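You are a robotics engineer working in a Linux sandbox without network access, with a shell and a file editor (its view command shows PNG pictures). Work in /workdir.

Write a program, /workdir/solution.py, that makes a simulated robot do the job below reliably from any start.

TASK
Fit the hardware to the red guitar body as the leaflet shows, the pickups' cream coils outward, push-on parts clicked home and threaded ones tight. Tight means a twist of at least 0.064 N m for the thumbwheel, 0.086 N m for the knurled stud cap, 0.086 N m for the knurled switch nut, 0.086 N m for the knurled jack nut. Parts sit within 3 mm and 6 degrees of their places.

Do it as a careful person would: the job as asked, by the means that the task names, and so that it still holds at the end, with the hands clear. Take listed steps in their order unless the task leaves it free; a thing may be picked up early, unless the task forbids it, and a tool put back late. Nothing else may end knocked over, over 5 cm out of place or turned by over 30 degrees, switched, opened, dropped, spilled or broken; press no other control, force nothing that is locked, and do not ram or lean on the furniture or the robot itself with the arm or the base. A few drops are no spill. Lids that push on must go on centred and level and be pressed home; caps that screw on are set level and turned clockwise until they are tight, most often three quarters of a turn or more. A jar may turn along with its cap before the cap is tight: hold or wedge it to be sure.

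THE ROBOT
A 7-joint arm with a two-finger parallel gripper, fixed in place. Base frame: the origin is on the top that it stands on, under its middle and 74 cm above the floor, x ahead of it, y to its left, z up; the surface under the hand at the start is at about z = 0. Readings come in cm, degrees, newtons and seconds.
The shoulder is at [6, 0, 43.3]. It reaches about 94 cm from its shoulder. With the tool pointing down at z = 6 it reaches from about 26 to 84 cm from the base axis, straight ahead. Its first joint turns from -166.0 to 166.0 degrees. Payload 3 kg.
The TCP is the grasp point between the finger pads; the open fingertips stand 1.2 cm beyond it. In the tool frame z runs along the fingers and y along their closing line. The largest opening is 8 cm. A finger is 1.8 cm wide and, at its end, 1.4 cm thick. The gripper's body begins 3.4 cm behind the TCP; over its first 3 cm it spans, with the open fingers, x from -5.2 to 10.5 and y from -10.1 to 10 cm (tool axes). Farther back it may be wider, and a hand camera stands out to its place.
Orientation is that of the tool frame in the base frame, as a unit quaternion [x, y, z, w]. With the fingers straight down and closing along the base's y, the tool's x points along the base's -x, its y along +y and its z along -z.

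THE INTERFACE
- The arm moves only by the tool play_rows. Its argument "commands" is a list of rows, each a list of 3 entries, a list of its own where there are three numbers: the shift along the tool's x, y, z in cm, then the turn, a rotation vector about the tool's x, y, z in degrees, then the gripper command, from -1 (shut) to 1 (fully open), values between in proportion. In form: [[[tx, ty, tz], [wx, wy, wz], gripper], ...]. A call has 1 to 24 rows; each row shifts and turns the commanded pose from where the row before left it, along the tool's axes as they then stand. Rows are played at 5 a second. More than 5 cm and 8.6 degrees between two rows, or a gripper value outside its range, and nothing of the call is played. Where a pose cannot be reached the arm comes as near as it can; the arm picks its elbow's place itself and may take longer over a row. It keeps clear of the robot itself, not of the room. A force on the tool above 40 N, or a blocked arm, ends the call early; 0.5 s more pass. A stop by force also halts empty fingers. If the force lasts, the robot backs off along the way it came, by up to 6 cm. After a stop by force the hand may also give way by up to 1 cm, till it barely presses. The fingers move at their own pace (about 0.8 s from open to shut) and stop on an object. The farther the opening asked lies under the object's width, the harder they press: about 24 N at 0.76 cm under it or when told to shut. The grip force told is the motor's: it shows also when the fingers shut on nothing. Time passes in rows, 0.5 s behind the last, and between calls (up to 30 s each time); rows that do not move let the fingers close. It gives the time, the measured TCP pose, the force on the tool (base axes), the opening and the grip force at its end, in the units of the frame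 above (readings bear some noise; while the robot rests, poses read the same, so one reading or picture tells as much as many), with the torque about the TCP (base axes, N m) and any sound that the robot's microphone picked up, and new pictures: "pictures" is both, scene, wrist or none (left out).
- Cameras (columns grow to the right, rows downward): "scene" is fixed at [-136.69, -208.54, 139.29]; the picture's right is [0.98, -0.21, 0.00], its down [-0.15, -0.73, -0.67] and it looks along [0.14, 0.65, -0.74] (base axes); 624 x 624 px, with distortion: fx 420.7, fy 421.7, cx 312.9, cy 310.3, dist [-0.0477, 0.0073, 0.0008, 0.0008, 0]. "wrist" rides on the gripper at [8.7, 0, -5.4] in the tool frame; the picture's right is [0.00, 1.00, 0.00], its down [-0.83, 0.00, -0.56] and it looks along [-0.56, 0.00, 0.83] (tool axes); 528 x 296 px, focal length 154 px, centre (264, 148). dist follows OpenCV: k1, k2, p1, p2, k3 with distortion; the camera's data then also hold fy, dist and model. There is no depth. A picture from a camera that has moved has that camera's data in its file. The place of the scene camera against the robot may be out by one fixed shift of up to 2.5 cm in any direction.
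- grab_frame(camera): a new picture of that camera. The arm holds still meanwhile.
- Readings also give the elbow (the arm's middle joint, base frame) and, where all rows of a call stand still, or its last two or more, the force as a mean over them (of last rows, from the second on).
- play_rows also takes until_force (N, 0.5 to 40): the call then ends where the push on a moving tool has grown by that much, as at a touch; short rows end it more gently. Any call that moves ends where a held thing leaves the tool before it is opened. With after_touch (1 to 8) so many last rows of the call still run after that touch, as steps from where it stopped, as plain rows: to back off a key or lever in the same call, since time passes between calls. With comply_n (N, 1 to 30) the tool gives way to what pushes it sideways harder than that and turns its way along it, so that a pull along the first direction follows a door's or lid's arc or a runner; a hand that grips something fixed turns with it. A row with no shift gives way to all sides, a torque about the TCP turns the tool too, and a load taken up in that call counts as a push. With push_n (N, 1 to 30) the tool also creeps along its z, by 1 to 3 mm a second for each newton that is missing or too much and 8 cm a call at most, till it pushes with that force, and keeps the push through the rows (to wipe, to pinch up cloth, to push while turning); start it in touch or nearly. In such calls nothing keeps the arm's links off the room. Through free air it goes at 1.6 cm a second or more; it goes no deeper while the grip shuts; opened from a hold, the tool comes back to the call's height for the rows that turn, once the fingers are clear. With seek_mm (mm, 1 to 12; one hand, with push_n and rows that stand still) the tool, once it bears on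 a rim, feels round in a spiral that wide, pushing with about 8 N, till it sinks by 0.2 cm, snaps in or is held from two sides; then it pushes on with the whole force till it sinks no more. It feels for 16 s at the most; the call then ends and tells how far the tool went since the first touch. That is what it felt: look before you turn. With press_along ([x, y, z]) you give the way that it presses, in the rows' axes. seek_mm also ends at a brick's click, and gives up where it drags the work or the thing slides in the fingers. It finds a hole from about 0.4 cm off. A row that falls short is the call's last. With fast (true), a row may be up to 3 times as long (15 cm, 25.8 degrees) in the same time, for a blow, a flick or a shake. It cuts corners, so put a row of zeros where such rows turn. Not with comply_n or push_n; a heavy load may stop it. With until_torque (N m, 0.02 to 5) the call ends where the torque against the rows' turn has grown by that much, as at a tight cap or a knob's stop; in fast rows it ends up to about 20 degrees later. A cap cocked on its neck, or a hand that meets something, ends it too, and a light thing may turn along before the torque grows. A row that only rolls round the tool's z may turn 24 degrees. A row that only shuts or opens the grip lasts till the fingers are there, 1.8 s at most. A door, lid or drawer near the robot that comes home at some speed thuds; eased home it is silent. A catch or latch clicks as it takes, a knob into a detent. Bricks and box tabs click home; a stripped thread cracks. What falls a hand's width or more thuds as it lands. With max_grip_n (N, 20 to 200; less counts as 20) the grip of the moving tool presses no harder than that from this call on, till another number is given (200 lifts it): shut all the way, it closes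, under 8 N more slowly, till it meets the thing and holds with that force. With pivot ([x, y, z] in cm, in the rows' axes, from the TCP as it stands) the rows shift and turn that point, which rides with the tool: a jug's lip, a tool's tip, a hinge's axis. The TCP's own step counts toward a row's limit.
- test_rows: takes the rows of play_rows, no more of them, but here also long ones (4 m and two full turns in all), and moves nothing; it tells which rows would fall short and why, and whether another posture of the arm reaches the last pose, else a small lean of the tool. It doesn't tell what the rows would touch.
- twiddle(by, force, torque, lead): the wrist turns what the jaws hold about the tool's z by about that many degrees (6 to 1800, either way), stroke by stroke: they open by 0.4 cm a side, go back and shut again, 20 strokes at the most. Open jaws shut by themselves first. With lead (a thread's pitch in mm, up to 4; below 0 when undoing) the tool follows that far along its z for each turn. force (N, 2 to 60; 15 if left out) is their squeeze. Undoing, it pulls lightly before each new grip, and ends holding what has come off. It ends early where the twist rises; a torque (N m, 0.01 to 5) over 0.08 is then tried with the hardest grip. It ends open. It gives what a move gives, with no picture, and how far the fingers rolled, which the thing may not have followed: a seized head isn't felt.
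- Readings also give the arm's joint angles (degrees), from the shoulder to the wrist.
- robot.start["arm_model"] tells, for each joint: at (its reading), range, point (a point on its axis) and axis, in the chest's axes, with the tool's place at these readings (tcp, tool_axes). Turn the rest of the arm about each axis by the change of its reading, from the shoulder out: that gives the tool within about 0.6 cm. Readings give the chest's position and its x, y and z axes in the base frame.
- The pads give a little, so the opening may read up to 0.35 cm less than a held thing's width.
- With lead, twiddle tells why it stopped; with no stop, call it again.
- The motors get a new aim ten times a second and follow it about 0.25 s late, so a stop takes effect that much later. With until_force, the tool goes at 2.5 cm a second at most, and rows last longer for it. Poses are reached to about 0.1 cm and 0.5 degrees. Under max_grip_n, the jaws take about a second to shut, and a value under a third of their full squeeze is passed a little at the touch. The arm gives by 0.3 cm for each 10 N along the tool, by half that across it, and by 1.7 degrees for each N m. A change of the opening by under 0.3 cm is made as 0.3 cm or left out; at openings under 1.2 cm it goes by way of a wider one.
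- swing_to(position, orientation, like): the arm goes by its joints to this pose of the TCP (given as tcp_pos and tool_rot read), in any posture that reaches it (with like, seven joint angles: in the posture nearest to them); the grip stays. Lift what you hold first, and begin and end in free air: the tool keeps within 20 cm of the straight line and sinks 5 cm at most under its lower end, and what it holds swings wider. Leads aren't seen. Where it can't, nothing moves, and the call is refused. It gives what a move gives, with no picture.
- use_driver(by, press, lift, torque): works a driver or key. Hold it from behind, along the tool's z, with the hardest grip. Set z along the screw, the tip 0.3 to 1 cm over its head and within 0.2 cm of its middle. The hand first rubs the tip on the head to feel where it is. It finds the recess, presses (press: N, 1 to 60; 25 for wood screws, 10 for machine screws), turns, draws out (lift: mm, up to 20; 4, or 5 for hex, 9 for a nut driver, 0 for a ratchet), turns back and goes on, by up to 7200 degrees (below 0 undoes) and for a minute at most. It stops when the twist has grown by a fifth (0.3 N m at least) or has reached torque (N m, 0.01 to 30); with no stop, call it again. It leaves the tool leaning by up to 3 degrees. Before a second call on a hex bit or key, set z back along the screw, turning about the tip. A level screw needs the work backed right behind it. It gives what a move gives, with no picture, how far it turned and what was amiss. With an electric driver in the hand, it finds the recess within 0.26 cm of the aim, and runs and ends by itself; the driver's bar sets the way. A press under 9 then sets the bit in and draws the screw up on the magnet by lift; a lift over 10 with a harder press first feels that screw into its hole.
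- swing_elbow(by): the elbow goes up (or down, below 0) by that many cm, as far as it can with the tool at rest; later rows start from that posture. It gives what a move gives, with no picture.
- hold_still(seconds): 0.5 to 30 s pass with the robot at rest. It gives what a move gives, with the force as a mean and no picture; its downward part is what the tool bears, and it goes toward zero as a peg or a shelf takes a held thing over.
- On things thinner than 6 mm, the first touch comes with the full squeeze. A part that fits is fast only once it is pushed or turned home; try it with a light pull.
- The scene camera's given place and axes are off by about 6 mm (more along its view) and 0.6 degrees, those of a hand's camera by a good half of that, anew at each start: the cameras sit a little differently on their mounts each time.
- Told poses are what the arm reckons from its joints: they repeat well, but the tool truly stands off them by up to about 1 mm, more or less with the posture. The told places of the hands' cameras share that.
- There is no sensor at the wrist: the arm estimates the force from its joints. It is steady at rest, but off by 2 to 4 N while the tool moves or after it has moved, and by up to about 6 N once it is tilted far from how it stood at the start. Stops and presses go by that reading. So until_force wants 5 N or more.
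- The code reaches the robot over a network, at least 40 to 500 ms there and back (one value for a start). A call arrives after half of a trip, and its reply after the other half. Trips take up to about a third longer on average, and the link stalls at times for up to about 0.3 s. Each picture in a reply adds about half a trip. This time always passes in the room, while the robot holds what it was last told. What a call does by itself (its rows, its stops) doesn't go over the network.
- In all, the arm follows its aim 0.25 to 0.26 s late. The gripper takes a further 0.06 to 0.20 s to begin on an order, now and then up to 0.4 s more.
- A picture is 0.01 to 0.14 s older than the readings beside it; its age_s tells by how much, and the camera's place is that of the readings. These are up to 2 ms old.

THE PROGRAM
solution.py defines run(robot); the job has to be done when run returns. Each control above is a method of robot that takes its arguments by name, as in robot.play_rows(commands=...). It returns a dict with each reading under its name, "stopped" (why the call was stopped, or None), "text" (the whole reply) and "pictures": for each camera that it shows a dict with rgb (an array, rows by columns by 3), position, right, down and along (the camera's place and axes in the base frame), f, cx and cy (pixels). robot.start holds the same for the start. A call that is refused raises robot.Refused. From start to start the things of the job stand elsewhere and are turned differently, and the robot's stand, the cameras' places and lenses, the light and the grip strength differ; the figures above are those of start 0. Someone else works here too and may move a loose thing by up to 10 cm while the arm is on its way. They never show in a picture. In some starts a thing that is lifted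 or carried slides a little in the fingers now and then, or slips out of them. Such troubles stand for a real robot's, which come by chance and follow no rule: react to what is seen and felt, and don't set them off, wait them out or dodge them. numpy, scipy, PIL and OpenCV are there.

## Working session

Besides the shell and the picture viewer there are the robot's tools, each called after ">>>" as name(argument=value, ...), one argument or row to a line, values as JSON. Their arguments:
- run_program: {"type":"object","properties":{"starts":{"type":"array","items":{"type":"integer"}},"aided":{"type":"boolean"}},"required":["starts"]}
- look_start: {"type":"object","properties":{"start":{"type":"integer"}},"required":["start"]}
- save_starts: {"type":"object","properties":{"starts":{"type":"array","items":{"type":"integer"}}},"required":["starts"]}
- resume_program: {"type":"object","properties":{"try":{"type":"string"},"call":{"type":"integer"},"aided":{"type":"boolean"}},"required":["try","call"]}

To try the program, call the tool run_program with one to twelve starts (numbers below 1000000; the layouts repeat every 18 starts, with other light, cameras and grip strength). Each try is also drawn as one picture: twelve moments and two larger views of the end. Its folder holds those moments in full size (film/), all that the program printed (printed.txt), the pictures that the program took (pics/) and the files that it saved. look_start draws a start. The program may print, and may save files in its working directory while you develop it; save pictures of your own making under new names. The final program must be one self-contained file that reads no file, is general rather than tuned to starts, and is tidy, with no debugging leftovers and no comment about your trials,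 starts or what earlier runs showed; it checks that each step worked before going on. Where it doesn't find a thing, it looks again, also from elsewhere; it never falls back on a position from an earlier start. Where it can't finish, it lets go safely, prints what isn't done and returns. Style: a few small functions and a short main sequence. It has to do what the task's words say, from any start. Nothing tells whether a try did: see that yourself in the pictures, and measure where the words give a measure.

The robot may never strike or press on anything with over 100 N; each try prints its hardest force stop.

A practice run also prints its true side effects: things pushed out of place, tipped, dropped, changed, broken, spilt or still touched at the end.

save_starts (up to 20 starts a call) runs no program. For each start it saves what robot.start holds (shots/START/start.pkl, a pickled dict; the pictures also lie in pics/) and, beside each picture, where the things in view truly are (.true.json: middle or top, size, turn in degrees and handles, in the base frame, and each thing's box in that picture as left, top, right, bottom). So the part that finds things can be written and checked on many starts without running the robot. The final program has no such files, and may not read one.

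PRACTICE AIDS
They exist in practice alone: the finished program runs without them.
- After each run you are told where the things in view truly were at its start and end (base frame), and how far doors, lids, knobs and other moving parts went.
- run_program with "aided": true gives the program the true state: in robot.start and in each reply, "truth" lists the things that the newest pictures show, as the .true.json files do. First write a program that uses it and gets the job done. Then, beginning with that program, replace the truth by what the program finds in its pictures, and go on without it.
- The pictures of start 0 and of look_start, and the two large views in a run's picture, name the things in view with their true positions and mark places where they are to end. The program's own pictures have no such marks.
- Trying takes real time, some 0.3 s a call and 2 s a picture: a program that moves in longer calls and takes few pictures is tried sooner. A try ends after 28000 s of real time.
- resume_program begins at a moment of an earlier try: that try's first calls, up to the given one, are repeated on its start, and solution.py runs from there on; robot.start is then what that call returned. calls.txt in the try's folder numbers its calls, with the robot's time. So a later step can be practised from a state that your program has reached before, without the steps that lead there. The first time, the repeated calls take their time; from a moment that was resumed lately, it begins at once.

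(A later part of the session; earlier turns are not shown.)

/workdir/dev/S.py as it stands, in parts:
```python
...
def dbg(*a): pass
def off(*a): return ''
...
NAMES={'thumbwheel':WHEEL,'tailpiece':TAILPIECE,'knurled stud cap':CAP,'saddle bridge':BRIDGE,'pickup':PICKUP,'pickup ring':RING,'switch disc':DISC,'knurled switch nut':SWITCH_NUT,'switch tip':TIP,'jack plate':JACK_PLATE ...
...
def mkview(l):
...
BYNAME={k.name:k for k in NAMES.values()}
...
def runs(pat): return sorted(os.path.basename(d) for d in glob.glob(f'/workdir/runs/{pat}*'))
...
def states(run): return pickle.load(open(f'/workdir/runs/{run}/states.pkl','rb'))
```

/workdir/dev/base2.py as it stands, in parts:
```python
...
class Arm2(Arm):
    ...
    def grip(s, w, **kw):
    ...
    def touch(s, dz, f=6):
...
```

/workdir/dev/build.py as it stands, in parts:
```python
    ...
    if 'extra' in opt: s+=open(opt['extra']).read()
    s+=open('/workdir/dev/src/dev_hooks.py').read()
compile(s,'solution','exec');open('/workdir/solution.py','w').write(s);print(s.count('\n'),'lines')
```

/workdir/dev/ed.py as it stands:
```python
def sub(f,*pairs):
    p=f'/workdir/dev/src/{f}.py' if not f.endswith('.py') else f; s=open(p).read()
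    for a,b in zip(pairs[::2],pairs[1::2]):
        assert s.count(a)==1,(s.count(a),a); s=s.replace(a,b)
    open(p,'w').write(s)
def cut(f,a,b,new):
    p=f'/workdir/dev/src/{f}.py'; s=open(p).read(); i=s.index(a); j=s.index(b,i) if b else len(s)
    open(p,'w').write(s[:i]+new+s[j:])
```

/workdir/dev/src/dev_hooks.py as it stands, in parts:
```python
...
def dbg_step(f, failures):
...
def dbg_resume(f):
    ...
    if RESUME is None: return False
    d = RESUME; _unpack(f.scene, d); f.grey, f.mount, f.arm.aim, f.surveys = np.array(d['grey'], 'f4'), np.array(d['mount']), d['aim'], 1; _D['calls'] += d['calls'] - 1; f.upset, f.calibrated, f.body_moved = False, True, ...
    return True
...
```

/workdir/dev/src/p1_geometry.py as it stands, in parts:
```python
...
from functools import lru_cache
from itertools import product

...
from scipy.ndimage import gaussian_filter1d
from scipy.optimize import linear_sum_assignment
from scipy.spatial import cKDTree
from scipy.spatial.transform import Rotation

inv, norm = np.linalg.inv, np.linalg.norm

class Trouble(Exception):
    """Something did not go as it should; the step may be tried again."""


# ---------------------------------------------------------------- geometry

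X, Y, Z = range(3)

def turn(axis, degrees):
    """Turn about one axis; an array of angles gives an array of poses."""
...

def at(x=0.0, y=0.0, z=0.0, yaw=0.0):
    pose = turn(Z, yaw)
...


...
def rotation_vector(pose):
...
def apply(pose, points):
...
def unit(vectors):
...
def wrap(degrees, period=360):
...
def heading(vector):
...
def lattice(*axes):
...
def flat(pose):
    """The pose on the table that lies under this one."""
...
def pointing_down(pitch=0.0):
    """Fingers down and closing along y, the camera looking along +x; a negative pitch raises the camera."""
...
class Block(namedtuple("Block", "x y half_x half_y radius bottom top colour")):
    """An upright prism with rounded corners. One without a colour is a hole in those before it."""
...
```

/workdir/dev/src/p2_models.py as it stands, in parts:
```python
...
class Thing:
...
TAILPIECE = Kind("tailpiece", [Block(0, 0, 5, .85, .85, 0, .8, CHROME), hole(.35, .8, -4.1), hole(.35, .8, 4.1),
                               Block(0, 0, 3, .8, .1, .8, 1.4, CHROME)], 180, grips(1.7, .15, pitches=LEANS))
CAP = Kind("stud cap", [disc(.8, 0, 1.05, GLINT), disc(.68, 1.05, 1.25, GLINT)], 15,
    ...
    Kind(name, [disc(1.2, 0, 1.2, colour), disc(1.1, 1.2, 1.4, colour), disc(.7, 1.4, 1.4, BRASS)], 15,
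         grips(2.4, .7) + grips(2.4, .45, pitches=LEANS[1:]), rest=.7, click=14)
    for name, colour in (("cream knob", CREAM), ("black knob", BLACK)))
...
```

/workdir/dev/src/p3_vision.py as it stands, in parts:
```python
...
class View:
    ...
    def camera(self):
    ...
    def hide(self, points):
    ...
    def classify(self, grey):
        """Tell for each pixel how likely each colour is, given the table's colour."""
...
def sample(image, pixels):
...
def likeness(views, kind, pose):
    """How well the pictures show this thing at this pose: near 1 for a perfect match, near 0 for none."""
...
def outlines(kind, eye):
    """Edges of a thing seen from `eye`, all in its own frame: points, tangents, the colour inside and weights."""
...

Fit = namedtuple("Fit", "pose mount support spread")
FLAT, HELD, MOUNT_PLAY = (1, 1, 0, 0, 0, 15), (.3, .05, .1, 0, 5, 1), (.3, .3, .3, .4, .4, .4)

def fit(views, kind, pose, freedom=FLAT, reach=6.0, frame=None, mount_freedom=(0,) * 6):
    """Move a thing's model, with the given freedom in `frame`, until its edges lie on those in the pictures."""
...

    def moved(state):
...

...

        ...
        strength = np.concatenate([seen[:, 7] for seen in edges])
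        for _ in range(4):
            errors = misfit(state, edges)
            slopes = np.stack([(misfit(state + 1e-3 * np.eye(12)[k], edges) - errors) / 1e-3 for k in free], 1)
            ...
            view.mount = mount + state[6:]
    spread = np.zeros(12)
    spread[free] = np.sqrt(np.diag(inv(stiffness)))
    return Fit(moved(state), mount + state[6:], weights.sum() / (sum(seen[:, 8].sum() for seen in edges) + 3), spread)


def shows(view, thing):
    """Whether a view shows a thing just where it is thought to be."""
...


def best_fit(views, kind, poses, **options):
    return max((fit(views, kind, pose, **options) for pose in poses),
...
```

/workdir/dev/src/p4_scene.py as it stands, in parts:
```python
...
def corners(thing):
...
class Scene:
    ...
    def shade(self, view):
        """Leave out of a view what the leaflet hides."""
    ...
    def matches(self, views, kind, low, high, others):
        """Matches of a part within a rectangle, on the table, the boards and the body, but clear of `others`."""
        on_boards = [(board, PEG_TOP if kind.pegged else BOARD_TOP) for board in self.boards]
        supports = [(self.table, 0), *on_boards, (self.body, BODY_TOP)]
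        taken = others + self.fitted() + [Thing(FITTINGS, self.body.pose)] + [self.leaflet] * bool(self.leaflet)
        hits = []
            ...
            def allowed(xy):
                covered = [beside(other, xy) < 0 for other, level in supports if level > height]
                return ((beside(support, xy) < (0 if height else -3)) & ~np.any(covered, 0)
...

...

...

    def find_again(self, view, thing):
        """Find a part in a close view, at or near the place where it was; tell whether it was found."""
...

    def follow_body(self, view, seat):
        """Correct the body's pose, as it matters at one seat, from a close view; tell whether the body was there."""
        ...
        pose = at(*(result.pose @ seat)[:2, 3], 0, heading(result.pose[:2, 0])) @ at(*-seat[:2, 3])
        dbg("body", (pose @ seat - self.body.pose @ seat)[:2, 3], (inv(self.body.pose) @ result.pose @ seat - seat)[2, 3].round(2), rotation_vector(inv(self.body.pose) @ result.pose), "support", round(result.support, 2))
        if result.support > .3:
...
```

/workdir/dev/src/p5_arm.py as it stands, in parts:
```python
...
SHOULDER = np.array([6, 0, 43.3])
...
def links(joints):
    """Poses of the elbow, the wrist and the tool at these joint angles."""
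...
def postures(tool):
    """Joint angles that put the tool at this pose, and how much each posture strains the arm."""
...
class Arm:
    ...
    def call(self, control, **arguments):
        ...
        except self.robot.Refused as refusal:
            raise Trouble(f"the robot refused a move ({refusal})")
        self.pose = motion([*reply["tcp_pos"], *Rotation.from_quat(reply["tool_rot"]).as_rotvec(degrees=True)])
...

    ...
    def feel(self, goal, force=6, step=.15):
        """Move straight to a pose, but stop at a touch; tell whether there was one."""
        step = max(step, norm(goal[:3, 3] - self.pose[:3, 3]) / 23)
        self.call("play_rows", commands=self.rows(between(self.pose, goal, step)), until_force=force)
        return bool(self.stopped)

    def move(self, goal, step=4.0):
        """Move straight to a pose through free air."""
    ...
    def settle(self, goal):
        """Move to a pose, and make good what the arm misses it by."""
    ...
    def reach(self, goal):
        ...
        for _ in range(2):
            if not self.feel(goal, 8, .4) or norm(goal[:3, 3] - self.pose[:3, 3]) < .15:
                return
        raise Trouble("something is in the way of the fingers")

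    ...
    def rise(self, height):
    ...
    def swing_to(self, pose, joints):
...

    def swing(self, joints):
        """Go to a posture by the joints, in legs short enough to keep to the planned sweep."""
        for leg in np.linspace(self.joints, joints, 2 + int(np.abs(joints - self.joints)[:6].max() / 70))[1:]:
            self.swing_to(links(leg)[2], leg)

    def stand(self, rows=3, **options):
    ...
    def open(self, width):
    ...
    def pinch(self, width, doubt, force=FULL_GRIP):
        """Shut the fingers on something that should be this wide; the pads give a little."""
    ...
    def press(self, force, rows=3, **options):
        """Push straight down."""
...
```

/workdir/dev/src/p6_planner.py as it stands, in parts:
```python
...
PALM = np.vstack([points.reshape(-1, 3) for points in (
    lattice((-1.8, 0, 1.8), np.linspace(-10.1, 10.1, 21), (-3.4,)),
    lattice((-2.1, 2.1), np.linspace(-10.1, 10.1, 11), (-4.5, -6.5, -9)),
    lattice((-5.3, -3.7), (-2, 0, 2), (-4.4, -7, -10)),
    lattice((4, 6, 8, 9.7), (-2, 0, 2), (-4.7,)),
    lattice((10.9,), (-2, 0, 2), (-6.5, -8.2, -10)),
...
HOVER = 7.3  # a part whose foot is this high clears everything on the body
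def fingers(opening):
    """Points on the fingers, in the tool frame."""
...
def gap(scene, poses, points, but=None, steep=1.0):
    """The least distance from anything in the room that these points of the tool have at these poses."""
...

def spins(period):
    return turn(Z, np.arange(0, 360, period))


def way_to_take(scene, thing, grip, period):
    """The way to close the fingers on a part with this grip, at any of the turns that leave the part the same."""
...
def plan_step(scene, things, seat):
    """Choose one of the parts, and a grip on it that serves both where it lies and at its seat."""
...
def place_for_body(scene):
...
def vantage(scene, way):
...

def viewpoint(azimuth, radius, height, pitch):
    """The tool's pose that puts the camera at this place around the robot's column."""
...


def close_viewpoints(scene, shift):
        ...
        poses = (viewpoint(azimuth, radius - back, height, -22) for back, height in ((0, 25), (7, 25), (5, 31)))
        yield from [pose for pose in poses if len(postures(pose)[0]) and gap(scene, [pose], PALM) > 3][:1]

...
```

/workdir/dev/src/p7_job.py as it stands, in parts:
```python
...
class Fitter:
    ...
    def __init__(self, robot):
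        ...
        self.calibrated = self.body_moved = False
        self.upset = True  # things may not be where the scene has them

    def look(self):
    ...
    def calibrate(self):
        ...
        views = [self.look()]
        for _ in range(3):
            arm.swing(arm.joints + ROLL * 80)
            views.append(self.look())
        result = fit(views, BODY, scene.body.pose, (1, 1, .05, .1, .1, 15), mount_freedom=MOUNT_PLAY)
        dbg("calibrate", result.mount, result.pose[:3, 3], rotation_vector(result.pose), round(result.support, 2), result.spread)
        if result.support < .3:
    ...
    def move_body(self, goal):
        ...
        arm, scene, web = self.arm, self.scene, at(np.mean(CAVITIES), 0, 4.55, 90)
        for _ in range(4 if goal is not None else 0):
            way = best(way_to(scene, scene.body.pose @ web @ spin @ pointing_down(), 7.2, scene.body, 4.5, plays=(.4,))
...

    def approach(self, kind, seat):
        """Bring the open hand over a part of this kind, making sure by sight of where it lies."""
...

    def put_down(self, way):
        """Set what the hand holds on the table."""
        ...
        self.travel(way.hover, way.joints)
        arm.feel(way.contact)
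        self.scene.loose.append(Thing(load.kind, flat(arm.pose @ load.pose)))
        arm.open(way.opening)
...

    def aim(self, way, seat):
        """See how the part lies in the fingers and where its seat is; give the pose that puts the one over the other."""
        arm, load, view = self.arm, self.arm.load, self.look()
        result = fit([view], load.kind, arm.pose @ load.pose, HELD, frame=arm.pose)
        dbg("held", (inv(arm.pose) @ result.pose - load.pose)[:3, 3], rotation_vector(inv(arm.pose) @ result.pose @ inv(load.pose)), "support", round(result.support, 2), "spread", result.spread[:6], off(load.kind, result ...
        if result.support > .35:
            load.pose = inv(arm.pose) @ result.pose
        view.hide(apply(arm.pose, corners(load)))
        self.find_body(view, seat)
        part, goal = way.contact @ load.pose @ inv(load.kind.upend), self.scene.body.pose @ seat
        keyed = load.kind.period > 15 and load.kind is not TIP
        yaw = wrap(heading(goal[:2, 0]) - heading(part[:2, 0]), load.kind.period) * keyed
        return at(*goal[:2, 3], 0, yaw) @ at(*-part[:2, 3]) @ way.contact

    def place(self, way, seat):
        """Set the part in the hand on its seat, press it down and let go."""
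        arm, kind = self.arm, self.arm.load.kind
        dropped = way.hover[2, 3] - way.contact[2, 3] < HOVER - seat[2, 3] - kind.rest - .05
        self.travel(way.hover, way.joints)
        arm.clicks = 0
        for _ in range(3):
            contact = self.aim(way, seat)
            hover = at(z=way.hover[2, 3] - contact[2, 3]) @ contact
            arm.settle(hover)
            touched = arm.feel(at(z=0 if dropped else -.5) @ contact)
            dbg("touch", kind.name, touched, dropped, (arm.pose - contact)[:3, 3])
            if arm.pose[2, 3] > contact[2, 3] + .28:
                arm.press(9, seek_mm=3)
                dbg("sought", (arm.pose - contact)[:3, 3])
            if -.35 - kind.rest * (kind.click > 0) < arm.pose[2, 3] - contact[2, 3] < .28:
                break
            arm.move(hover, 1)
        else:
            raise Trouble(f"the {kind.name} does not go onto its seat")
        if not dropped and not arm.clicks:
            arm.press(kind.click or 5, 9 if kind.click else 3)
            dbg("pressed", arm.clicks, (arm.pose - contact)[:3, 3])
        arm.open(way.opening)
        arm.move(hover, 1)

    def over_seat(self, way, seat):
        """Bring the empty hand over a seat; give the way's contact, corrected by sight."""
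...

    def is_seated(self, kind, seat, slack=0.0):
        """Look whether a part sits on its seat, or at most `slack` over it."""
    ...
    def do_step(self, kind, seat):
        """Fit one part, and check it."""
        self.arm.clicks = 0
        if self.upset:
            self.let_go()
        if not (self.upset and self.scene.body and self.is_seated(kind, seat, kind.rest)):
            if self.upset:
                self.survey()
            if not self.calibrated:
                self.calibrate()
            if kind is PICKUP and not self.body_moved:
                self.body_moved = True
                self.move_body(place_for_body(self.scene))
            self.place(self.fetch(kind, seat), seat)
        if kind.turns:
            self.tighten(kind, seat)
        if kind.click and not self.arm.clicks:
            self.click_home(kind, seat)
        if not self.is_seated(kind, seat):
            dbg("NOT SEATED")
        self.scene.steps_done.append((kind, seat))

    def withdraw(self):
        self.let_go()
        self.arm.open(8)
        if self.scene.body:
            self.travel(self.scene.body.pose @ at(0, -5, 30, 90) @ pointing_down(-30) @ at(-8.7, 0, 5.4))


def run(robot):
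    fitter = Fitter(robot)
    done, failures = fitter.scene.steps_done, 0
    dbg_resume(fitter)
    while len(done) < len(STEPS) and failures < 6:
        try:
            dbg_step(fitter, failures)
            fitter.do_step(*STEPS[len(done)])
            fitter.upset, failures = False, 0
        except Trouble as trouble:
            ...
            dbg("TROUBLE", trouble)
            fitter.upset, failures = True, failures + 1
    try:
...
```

```bash
cd /workdir/dev; cat > e.py <<'EOF'
from ed import *
sub('p1_geometry','from scipy.optimize import linear_sum_assignment','from scipy.optimize import least_squares, linear_sum_assignment',
'from scipy.spatial.transform import Rotation\n','from scipy.spatial.transform import Rotation\nfrom scipy.special import expit\n',
'''    """Something did not go as it should; the step may be tried again."""
''','''    """Something did not go as it should; the step may be tried again."""


class Refusal(Trouble):
    """The robot would not make a move; nothing has moved."""
''')
sub('p2_models','rest=.7, click=14)','drop=.2, rest=.1, click=14)')
sub('p3_vision','Fit = namedtuple("Fit", "pose mount support spread")\nFLAT, HELD, MOUNT_PLAY = (1, 1, 0, 0, 0, 15), (.3, .05, .1, 0, 5, 1), (.3, .3, .3, .4, .4, .4)',
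'''Fit = namedtuple("Fit", "pose mount support")
# How far a pose may be off, along and about the three axes.
FLAT, ASLANT = (1, 1, 0, 0, 0, 15), (1, 1, 1, 10, 10, 15)
PINCHED, CARRIED = (.3, .05, 0, 0, 0, 1), (.03, .03, .5, 0, 6, 1)
MOUNT_PLAY = (.3, .3, .3, .4, .4, .4)''',
'''    spread = np.zeros(12)
    spread[free] = np.sqrt(np.diag(inv(stiffness)))
''','',' + 3), spread)',' + 3))')
cut('p3_vision','def shows(','def best_fit','''def fit_silhouette(views, hull, pose):
    """Move a small orange shape over the table until it parts the pictures best into inside and outside: (misfit, pose)."""
    patches = []
    for view in views:
        pixels = view.pixels(apply(pose, hull).mean(0)).round() + lattice(*[np.arange(-14, 15)] * 2).reshape(1, -1, 2)
        pixels = pixels[:, sample(view.free, pixels)[0] > .5]
        if pixels.size > 600:
            patches.append((view, pixels[0], np.log(sample(view.rgb, pixels)[0] + 8) @ (150, 0, -50)))

    def misfit(state):
        errors = [np.zeros(1)]
        for view, pixels, shown in patches:
            rim = view.pixels(apply(pose @ at(*state[:2], 0, 50 * state[2]), hull))
            rim = rim[cv2.convexHull(np.float32(rim), returnPoints=False).ravel()]
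            outward = unit(np.roll(rim, -1, 0) - rim + 1e-9)[:, ::-1] * (1, -1)
            inside = expit((state[3] - ((pixels[:, None] - rim) * outward).sum(-1).max(1)) / .35)[:, None]
            shading = np.c_[np.ones(len(pixels)), pixels - pixels.mean(0)]
            basis = np.c_[shading * inside, shading * (1 - inside)]
            errors.append(shown - basis @ np.linalg.lstsq(basis, shown, rcond=None)[0])
        return np.concatenate(errors)

    result = least_squares(misfit, np.zeros(4), loss="soft_l1", f_scale=8, max_nfev=25)
    return result.cost, pose @ at(*result.x[:2], 0, 50 * result.x[2])


''')
sub('p4_scene','''        on_boards = [(board, PEG_TOP if kind.pegged else BOARD_TOP) for board in self.boards]
        supports = [(self.table, 0), *on_boards, (self.body, BODY_TOP)]
''','''        supports = [(self.table, 0), *product(self.boards, (BOARD_TOP, PEG_TOP)[:1 + kind.pegged]), (self.body, BODY_TOP)]
''','for other, level in supports if level > height]','for other, level in supports if level > height and other is not support]')
cut('p4_scene','    def find_again','    def follow_body','''    def find_again(self, views, thing):
        """Find a part in close views, at or near the place where it was; tell whether it was found."""
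        kind, place, reach = thing.kind, thing.pose[:3, 3], thing.kind.radius + 11

        def merit(result):
            return result.support + likeness(views, kind, result.pose) + .3 * (norm((result.pose[:3, 3] - place) * (1, 1, 3)) < 1)

        hits = self.matches(views, kind, place[:2] - reach, place[:2] + reach, [other for other in self.loose if other is not thing])
        result = max((fit(views, kind, pose) for pose in [thing.pose] + [pose for _, pose in hits[:3]]), key=merit)
        dbg("again", kind.name, len(views), round(merit(result), 2), "support", round(result.support, 2), "moved", result.pose[:3, 3] - place, off(kind, result.pose))
        if len(views) > 2:  # from several sides it also shows if the part lies on top of something
            aslant = best_fit(views, kind, [at(z=z) @ result.pose for z in (-1, 0, 1)], freedom=ASLANT)
            dbg("aslant", round(merit(aslant), 2), "support", round(aslant.support, 2), aslant.pose[:3, 3], aslant.pose[:3, 2], off(kind, aslant.pose))
            result = aslant if aslant.support > result.support + .1 else result
        if merit(result) < .8:
            return False
        pose = result.pose
        if kind is TIP:  # its two ends look much alike
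            ends = [fit_silhouette(views, kind.hull, pose @ spin) for spin in spins(180)]
            _, pose = min(ends, key=lambda end: end[0] * (1 - .05 * end[1][:3, 0] @ thing.pose[:3, 0]))
            dbg("ends", [(round(c), round(heading(p[:2, 0]))) for c, p in ends], round(heading(thing.pose[:2, 0])), off(kind, pose))
        thing.pose = pose
        return True

''')
sub('p6_planner','''def spins(period):
    return turn(Z, np.arange(0, 360, period))


''','','''def viewpoint(azimuth''','''def side_views(scene, thing):
    """Poses from which the camera sees a thing from several sides, each as close as there is room for."""
    place, points = thing.pose[:3, 3], np.vstack([PALM, fingers(8)])
    outward = unit(np.r_[place[:2] - SHOULDER[:2], 0])
    for side in heading(outward) + np.arange(0, 360, 72):
        poses = (at(*place + outward * out, side) @ pointing_down(pitch) @ at(z=-back)
                 for back, out in ((7, 0), (10, 5), (13, 0), (16, 10), (16, -10)) for pitch in (0, -25))
        yield from islice((pose for pose in poses if gap(scene, [pose], points) > 1.5 and len(postures(pose)[0])), 1)


def viewpoint(azimuth''','''        yield from [pose for pose in poses if len(postures(pose)[0]) and gap(scene, [pose], PALM) > 3][:1]''',
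'''        yield from islice((pose for pose in poses if len(postures(pose)[0]) and gap(scene, [pose], PALM) > 3), 1)''')
sub('p1_geometry','from itertools import product','from itertools import islice, product','''def at(x=0.0''','''def spins(period):
    return turn(Z, np.arange(0, 360, period))


def at(x=0.0''')
sub('p5_arm','raise Trouble(f"the robot refused','raise Refusal(f"the robot refused','''    def swing(self, joints):
        """Go to a posture by the joints, in legs short enough to keep to the planned sweep."""
        for leg in np.linspace(self.joints, joints, 2 + int(np.abs(joints - self.joints)[:6].max() / 70))[1:]:
            self.swing_to(links(leg)[2], leg)
''','''    def swing(self, joints, halvings=4):
        """Go to a posture by the joints, in legs short enough to keep to the planned sweep, and for the robot to take."""
        for leg in np.linspace(self.joints, joints, 2 + int(np.abs(joints - self.joints)[:6].max() / 70))[1:]:
            try:
                self.swing_to(links(leg)[2], leg)
            except Refusal:
                if not halvings:
                    raise
                for half in ((self.joints + leg) / 2, leg):
                    self.swing(half, halvings - 1)
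''','''        """Move straight to a pose, but stop at a touch; tell whether there was one."""''','''        """Move straight to a pose, but stop at a touch."""''',
'''until_force=force)
        return bool(self.stopped)''','until_force=force)','''            if not self.feel(goal, 8, .4) or norm''','''            self.feel(goal, 8, .4)
            if not self.stopped or norm''')
cut('p7_job','    def approach(','    def put_down','''    def inspect(self, thing):
        """Find a part by looking at its place from several sides."""
        self.arm.open(8)
        views = [self.scene.shade(view) for view in self.look_round(side_views(self.scene, thing))]
        if not views or not self.scene.find_again(views, thing):
            self.empty_views += views[:2]
            raise Trouble(f"the {thing.kind.name} is not where it was")

    def approach(self, kind, seat):
        """Bring the open hand over a part of this kind, making sure by sight of where it lies."""
        arm, scene = self.arm, self.scene
        things = [thing for thing in scene.loose if thing.kind is kind]
        if not things:
            raise Trouble(f"the {kind.name} is not in sight")
        for thing in things if self.failures else ():
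            self.inspect(thing)
        plan = plan_step(scene, things, seat)
        arm.open(plan.take.opening)
        self.travel(*vantage(scene, plan.take))
        for attempt in range(5):
            before = plan.thing.pose
            if not scene.find_again([self.look()], plan.thing):
                self.inspect(plan.thing)
            change = inv(before) @ plan.thing.pose
            steady = attempt and norm(change[:3, 3]) < .15 and (kind.period == 15 or abs(wrap(heading(change[:2, 0]), kind.period)) < 5)
            plan = plan if steady else plan_step(scene, [plan.thing], seat)
            dbg("plan", kind.name, steady, round(plan.cost, 1), plan.final, plan.take.contact[:3, 3], plan.take.contact[:3, 2], round(plan.take.opening, 2))
            arm.open(plan.take.opening)
            self.travel(plan.take.hover, plan.take.joints)
            if steady:
                return plan
        raise Trouble(f"the {kind.name} cannot be made out")

    def see_load(self, view, freedom, sags=(0,)):
        """Correct by sight how the part lies in the fingers; it may have sunk in them by one of `sags`."""
        tool, load = self.arm.pose, self.arm.load
        result = best_fit([view], load.kind, [at(z=-sag) @ tool @ load.pose for sag in sags],
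                          freedom=freedom, frame=at(z=tool[2, 3]) @ flat(tool))
        dbg("held", len(sags), (inv(flat(tool)) @ (result.pose - tool @ load.pose))[:3, 3], rotation_vector(inv(tool) @ result.pose @ inv(load.pose)), "support", round(result.support, 2), off(load.kind, result.pose))
        if result.support > .35:
            load.pose = inv(tool) @ result.pose

    def take(self, plan):
        arm, scene = self.arm, self.scene
        arm.settle(plan.take.hover)
        arm.reach(plan.take.contact)
        try:
            arm.pinch(plan.grip.width, .14 if plan.final else .5)
        except Trouble:
            arm.open(plan.take.opening)
            raise
        x, _, z = (inv(arm.pose) @ plan.take.contact)[:3, 3]
        arm.load = Thing(plan.thing.kind, at(x, 0, z) @ inv(plan.grip.pose))
        scene.loose.remove(plan.thing)
        if plan.thing.pose[2, 3] == PEG_TOP:
            scene.pegs.append(plan.thing)
        self.see_load(self.look(), PINCHED)
        arm.move(plan.take.hover, .7)

''')
cut('p7_job','    def aim(','    def over_seat','''    def aim(self, way, seat):
        """See how the part lies in the fingers and where its seat is; give the pose that holds the one over the other."""
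        arm, load, view = self.arm, self.arm.load, self.look()
        self.see_load(view, CARRIED, (0, .35, .7))
        view.hide(apply(arm.pose, corners(load)))
        self.find_body(view, seat)
        part, goal = way.hover @ load.pose @ inv(load.kind.upend), self.scene.body.pose @ seat
        keyed = load.kind.period > 15 and load.kind is not TIP
        yaw = wrap(heading(goal[:2, 0]) - heading(part[:2, 0]), load.kind.period) * keyed
        return at(*goal[:2, 3], HOVER, yaw) @ at(*-part[:3, 3]) @ way.hover

    def place(self, way, seat):
        """Set the part in the hand on its seat, press it down and let go."""
        arm, kind, descent = self.arm, self.arm.load.kind, way.hover[2, 3] - way.contact[2, 3]
        dropped = descent < HOVER - seat[2, 3] - kind.rest - .05
        self.travel(way.hover, way.joints)
        arm.clicks = 0
        for _ in range(3):
            hover = self.aim(way, seat)
            contact = at(z=-descent) @ hover
            arm.settle(hover)
            arm.feel(at(z=0 if dropped else -.5) @ contact)
            dbg("touch", kind.name, bool(arm.stopped), dropped, (arm.pose - contact)[:3, 3])
            if arm.pose[2, 3] > contact[2, 3] + .28:
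                arm.press(9, seek_mm=3)
                dbg("sought", (arm.pose - contact)[:3, 3])
            if -.35 - kind.rest * (kind.click > 0) < arm.pose[2, 3] - contact[2, 3] < .28:
                break
            arm.move(hover, 1)
        else:
            raise Trouble(f"the {kind.name} does not go onto its seat")
        if not dropped and not arm.clicks:
            arm.press(kind.click or 5, 9 if kind.click else 3)
            dbg("pressed", arm.clicks, (arm.pose - contact)[:3, 3])
        arm.open(way.opening)
        arm.move(hover, 1)

''')
cut('p7_job','        arm.feel(way.contact)\n        dbg("click touch"','    def is_seated','''        arm.feel(at(z=-.5) @ way.contact)
        dbg("click touch", (arm.pose - way.contact)[:3, 3])
        for force in np.linspace(kind.click, 30, 3):
            if arm.pose[2, 3] < way.contact[2, 3] - .3:
                break
            arm.press(force, 9)
            dbg("click", force, arm.clicks, (arm.pose - way.contact)[:3, 3])
            if arm.clicks:
                break
        height = arm.pose[2, 3] - way.contact[2, 3]
        arm.move(way.hover, 1)
        if not -.3 < height < (.25 if arm.clicks else .15):
            raise Trouble(f"the {kind.name} does not click home")

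''')
sub('p7_job','''        if kind.click and not self.arm.clicks:
            self.click_home(kind, seat)
        if not self.is_seated(kind, seat):
            dbg("NOT SEATED")
''','''        elif kind.click:
            self.click_home(kind, seat)
        elif not self.is_seated(kind, seat):
            raise Trouble(f"the {kind.name} does not sit right")
        dbg("check", (kind.turns or kind.click) and self.is_seated(kind, seat))
''','''        self.arm.clicks = 0
        if self.upset:
            self.let_go()
        if not (self.upset and self.scene.body and self.is_seated(kind, seat, kind.rest)):
            if self.upset:
                self.survey()
''','''        self.arm.clicks = 0
        if self.failures:
            self.let_go()
        if not (self.failures and self.calibrated and self.is_seated(kind, seat, kind.rest)):
            if self.failures or not self.surveys:
                self.survey()
''','''        self.upset = True  # things may not be where the scene has them
''','''        self.failures = 0  # at the present step
''','''    done, failures = fitter.scene.steps_done, 0
''','''    done = fitter.scene.steps_done
''','and failures < 6','and fitter.failures < 6','dbg_step(fitter, failures)','dbg_step(fitter, fitter.failures)','fitter.upset, failures = False, 0','fitter.failures = 0','fitter.upset, failures = True, failures + 1','fitter.failures += 1',
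'''        for _ in range(4 if goal is not None else 0):''','''        for _ in range(4):''',
'''            if kind is PICKUP and not self.body_moved:
                self.body_moved = True
                self.move_body(place_for_body(self.scene))
''','''            if kind is PICKUP and not self.body_moved:
                self.body_moved = True
                if (goal := place_for_body(self.scene)) is not None:
                    self.move_body(goal)
''',''', round(result.support, 2), result.spread)''',''', round(result.support, 2))''',
'''        for _ in range(3):
            plan = self.approach''','''        for _ in range(4):
            plan = self.approach''')
sub('dev_hooks','f.upset, f.calibrated, f.body_moved = False, True,','f.calibrated, f.body_moved = True,')
EOF
python e.py; cat > t.py <<'EOF'
from S import *
import collections
D=collections.defaultdict(list)
for r in runs('035_'):
    L=load(r); grey=np.array(list(states(r).values())[0]['grey'],'f4')
    for i,l in enumerate(L):
        if l['by'][-1]=='aim' and L[i-1]['by'][-1]!='aim':
            k=BYNAME[l['load'][0]];v=mkview(l);v.mount=l['mount'];v.classify(grey);tool=v.tool;p=tool@l['load'][1]
            res=best_fit([v],k,[at(z=-s)@p for s in (0,.35,.7)],freedom=CARRIED,frame=at(z=tool[2,3])@flat(tool))
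            ts=[t for t in l['truth'] if NAMES.get(t['name']) is k];c=apply(res.pose,(0,0,k.height/2));c0=apply(p,(0,0,k.height/2))
            t=min(ts,key=lambda t:norm(c-t['centre']),default=None)
            e=c[2]-t['centre'][2] if t and norm(c-t['centre'])<1.5 else np.nan
            D[k.name].append(f"{r[9:]}:{c[2]-c0[2]:.2f}"+(f"/e{e:.2f}" if abs(e)>.13 else '')+(f"/s{res.support:.2f}" if res.support<.42 else ''))
for k,v in D.items(): print(k,' '.join(v))
EOF
python t.py
```

```text
thumbwheel 1:0.04 1:-0.02 10:0.06 10:0.07 11:-0.03 11:0.00 12:0.02 12:-0.12 13:0.01 13:-0.04 15:-0.00 15:-0.13 17:0.06/s0.41 17:0.05 2:-0.02 2:-0.04 4:-0.06 4:0.03 5:0.01/s0.32 5:0.02/s0.38 6:0.03 6:0.06 8:0.03 8:0.04
tailpiece 1:-0.01 10:-0.01 11:-0.07 12:-0.35 13:-0.12/e-0.13 15:-0.23 17:0.05 2:-0.11/e-0.15 4:-0.52/e-0.57 5:0.02 6:-0.07 8:-0.00
stud cap 1:-0.05 1:-0.01 10:0.21/e0.24/s0.39 10:0.08 11:-0.02 11:0.03 12:-0.02 12:0.03 13:-0.03 13:0.01 15:-0.02/s0.36 15:0.02 17:0.06 17:-0.01 2:0.03 2:-0.00 4:0.01 4:0.01 5:-0.04 5:0.01 6:-0.01 8:0.01 8:-0.01
bridge 1:0.10 10:-0.00 11:-0.10/e-0.17 12:-0.07 13:0.06 15:-0.17 17:-0.07/e-0.13 2:0.01 4:0.04 5:-0.03 8:-0.03
pickup 1:-0.46 1:0.00 1:0.04 10:0.04 10:0.06 11:-0.02 11:0.03 12:-0.02 12:-0.39 12:0.05 13:0.01 13:-0.02 15:-0.05 15:0.01 17:0.04 17:0.01 2:0.05 2:0.04 4:0.02 4:0.02 5:-0.00 5:-0.00 8:-0.00 8:-0.02
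pickup ring 1:-0.77/e-0.13/s0.19 1:0.01 10:0.01 10:0.00 11:0.01 11:-0.68/e-0.27/s0.24 12:0.00 12:0.06 13:-0.05 13:0.02 15:-0.01 15:0.04 17:0.00 17:0.01 2:0.03 2:0.02 4:0.08 4:0.02 5:-0.02 5:-0.02 8:-0.03 8:-0.02
switch disc 1:0.02 10:0.08 11:-0.03 12:-0.04 13:0.01 15:0.00 17:0.00 2:-0.01 4:-0.04 5:-0.02 8:-0.08/s0.35
switch nut 1:-0.04 10:0.00 11:0.05 12:0.02 13:0.04 15:0.03 17:-0.01 2:-0.04 4:0.01 5:-0.00 8:-0.02
switch tip 1:-0.03 10:-0.12 11:0.01 12:-0.06/s0.25 13:-0.10 15:0.00/s0.00 17:-0.04 2:-0.08 4:0.05 5:0.00/s0.00 8:-0.39
jack plate 1:-0.09 10:-0.07 11:-0.12 12:-0.08 13:-0.04 15:0.05 17:-0.05 2:-0.12/e-0.15 4:-0.11 5:-0.04 8:0.07
jack nut 1:0.01 10:-0.01/s0.34 11:0.08 12:-0.10 13:-0.06 15:0.02 17:0.06 2:0.02 4:0.02 5:-0.01 8:0.01
control plate 1:-0.02 10:0.11 11:0.23/e-0.87/s0.35 12:0.07 13:-0.04 15:-0.45 17:0.06 2:0.03 4:0.00 5:0.03 8:-0.05
cream knob 1:0.04 1:0.07 10:-0.01 10:0.01 11:0.10 11:0.02/s0.42 12:0.04 12:-0.11 13:0.02 13:0.26/e0.27 15:0.02 15:0.06 17:0.00 17:0.03 2:-0.01 2:0.04 4:0.07 4:0.04 5:0.08 5:0.04 8:0.08 8:0.07
black knob 1:-0.01 1:0.03 10:0.03 12:0.06/s0.38 12:0.12 13:0.00 13:0.01 15:0.02 15:0.04 17:0.08 17:0.10/s0.38 2:0.03 2:0.05 4:0.05 4:0.08 5:0.09 5:0.10 8:-0.01 8:-0.26/e-0.26
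```

```bash
cd /workdir/dev; cat > t.py <<'EOF'
from S import *
ims=[]
for r,name in (('035_start4','tailpiece'),('035_start1','pickup ring'),('035_start11','pickup ring'),('035_start11','control plate'),('035_start13','cream knob'),('035_start8','switch tip')):
    L=load(r); grey=np.array(list(states(r).values())[0]['grey'],'f4');c=[]
    for i,l in enumerate(L):
        if l['by'][-1]=='aim' and L[i-1]['by'][-1]!='aim' and l['load'][0]==name:
            k=BYNAME[l['load'][0]];v=mkview(l);v.mount=l['mount'];v.classify(grey);tool=v.tool;p=tool@l['load'][1]
            res=best_fit([v],k,[at(z=-s)@p for s in (0,.35,.7)],freedom=CARRIED,frame=at(z=tool[2,3])@flat(tool))
            c.append((abs(res.pose[2,3]-p[2,3]),l,v,res,p,k))
    _,l,v,res,p,k=max(c,key=lambda e:e[0])
    h=int(max(25,k.radius*12));z=420/(2*h);u=v.pixels(p[:3,3]+(0,0,k.height/2))
    M=np.float32([[z,0,210-u[0]*z],[0,z,210-u[1]*z]]);im=cv2.warpAffine(l['pic']['rgb'],M,(420,420),flags=cv2.INTER_CUBIC)
    for pose,col in ((p,(0,255,0)),(res.pose,(0,128,255))):
        for pts,_,_,w in outlines(k,apply(inv(pose),v.camera[:3,3])):
            for q in (v.pixels(apply(pose,pts[w>0]))-u)*z+210: cv2.circle(im,tuple(q.round().astype(int)),1,col,-1)
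    ims.append(im);print(r,name,[t for t in l['truth'] if NAMES.get(t['name']) is k and t['centre'][2]>6.5],p[:3,3])
save('a',grid(ims,3))
EOF
python t.py
```

```text
035_start4 tailpiece [{'name': 'tailpiece', 'centre': [29.2, 17.8, 8.0], 'size': [10.0, 1.7, 1.4], 'yaw': 5.0, 'tilt': 0, 'foot_top_z': [7.2, 8.7]}] [29.16 17.8   7.25]
035_start1 pickup ring [{'name': 'pickup ring', 'centre': [30.1, 14.2, 7.0], 'size': [4.6, 8.9, 0.7], 'yaw': 89.0, 'tilt': 8, 'foot_top_z': [5.9, 8.0]}] [30.03 14.25  7.29]
035_start11 pickup ring [{'name': 'pickup ring', 'centre': [33.0, 7.0, 7.3], 'size': [4.6, 8.9, 0.7], 'yaw': 89.0, 'tilt': 5, 'foot_top_z': [6.5, 8.0]}] [32.93  7.02  7.36]
035_start11 control plate [{'name': 'control plate', 'centre': [22.5, 24.8, 8.5], 'size': [15.8, 3.4, 0.2], 'yaw': 99.0, 'tilt': 8, 'foot_top_z': [7.3, 9.6]}] [22.29 24.56  7.3 ]
035_start13 cream knob [{'name': 'tone knob', 'centre': [20.9, 18.8, 8.0], 'size': [2.4, 2.4, 1.4], 'yaw': 84.0, 'tilt': 0, 'foot_top_z': [7.3, 8.8]}] [20.9  18.78  7.31]
035_start8 switch tip [{'name': 'switch tip', 'centre': [25.7, -32.9, 7.9], 'size': [1.0, 1.0, 1.7], 'yaw': -87.0, 'tilt': 4, 'foot_top_z': [7.0, 8.8]}] [ 25.81 -32.34   8.2 ]
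```

View /workdir/pics/a.png

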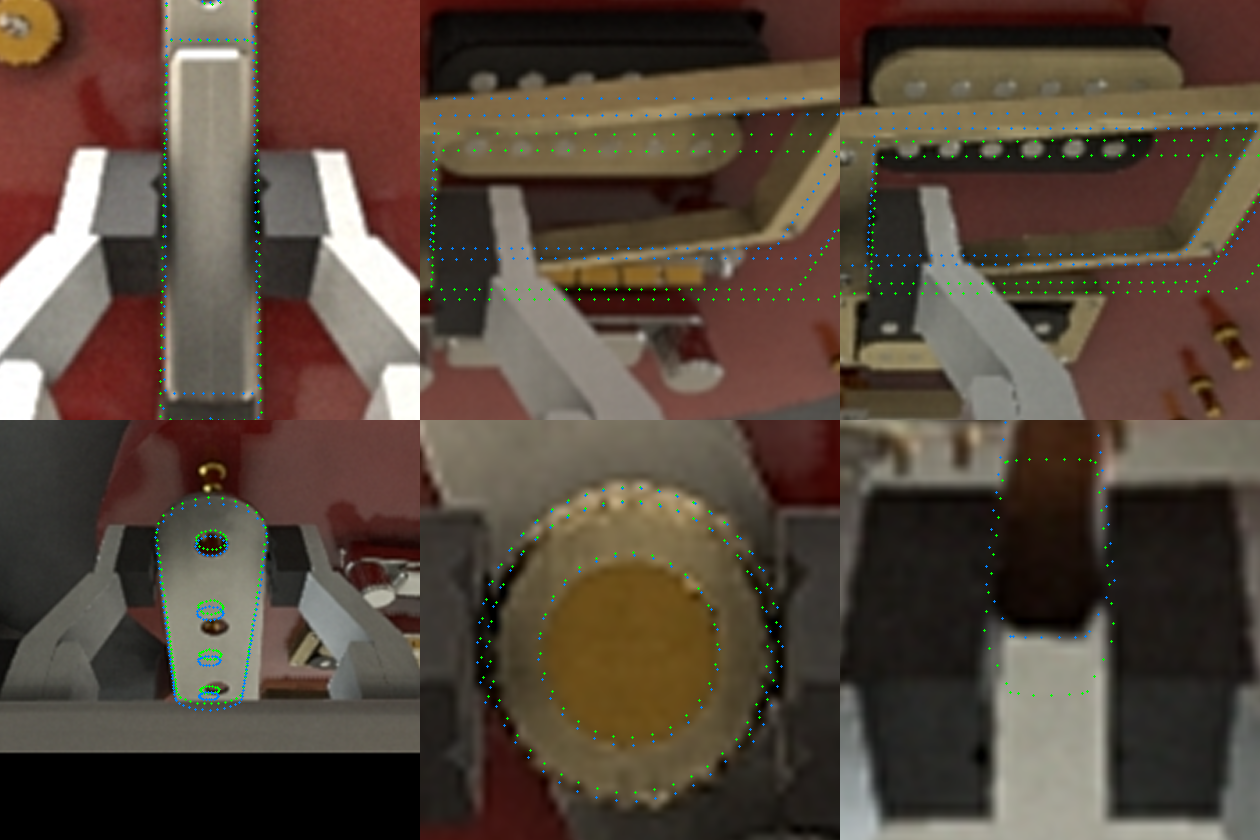

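```bash
cd /workdir/dev; cat > e.py <<'EOF'
from ed import *
sub('p2_models','Block(0, 0, 3, .8, .1, .8, 1.4, CHROME)','Block(0, 0, 2.88, .8, .1, .8, 1.4, CHROME)')
sub('p7_job','''        if result.support > .35:
            load.pose''','''        if result.support > .35 and result.pose[2, 3] < (tool @ load.pose)[2, 3] + .05:
            load.pose''','arm.feel(at(z=0 if dropped else -.5) @ contact)','arm.feel(at(z=0 if dropped else -.6) @ contact)',
'if -.35 - kind.rest * (kind.click > 0) < arm.pose[2, 3] - contact[2, 3] < .28:','if arm.pose[2, 3] < contact[2, 3] + .28:',
'''    def withdraw(self):
        self.let_go()
        self.arm.open(8)
''','''    def withdraw(self):
        """Leave the hand empty, open and well over the body."""
        arm = self.arm
        try:
            self.let_go()
        except Trouble:
            arm.feel(at(z=FINGERTIP - arm.pose[2, 3]) @ arm.pose)
            arm.open(arm.opening + 1)
            arm.rise(8)
        arm.open(8)
''')
EOF
python e.py; python build.py
```

```text
1568 lines
```

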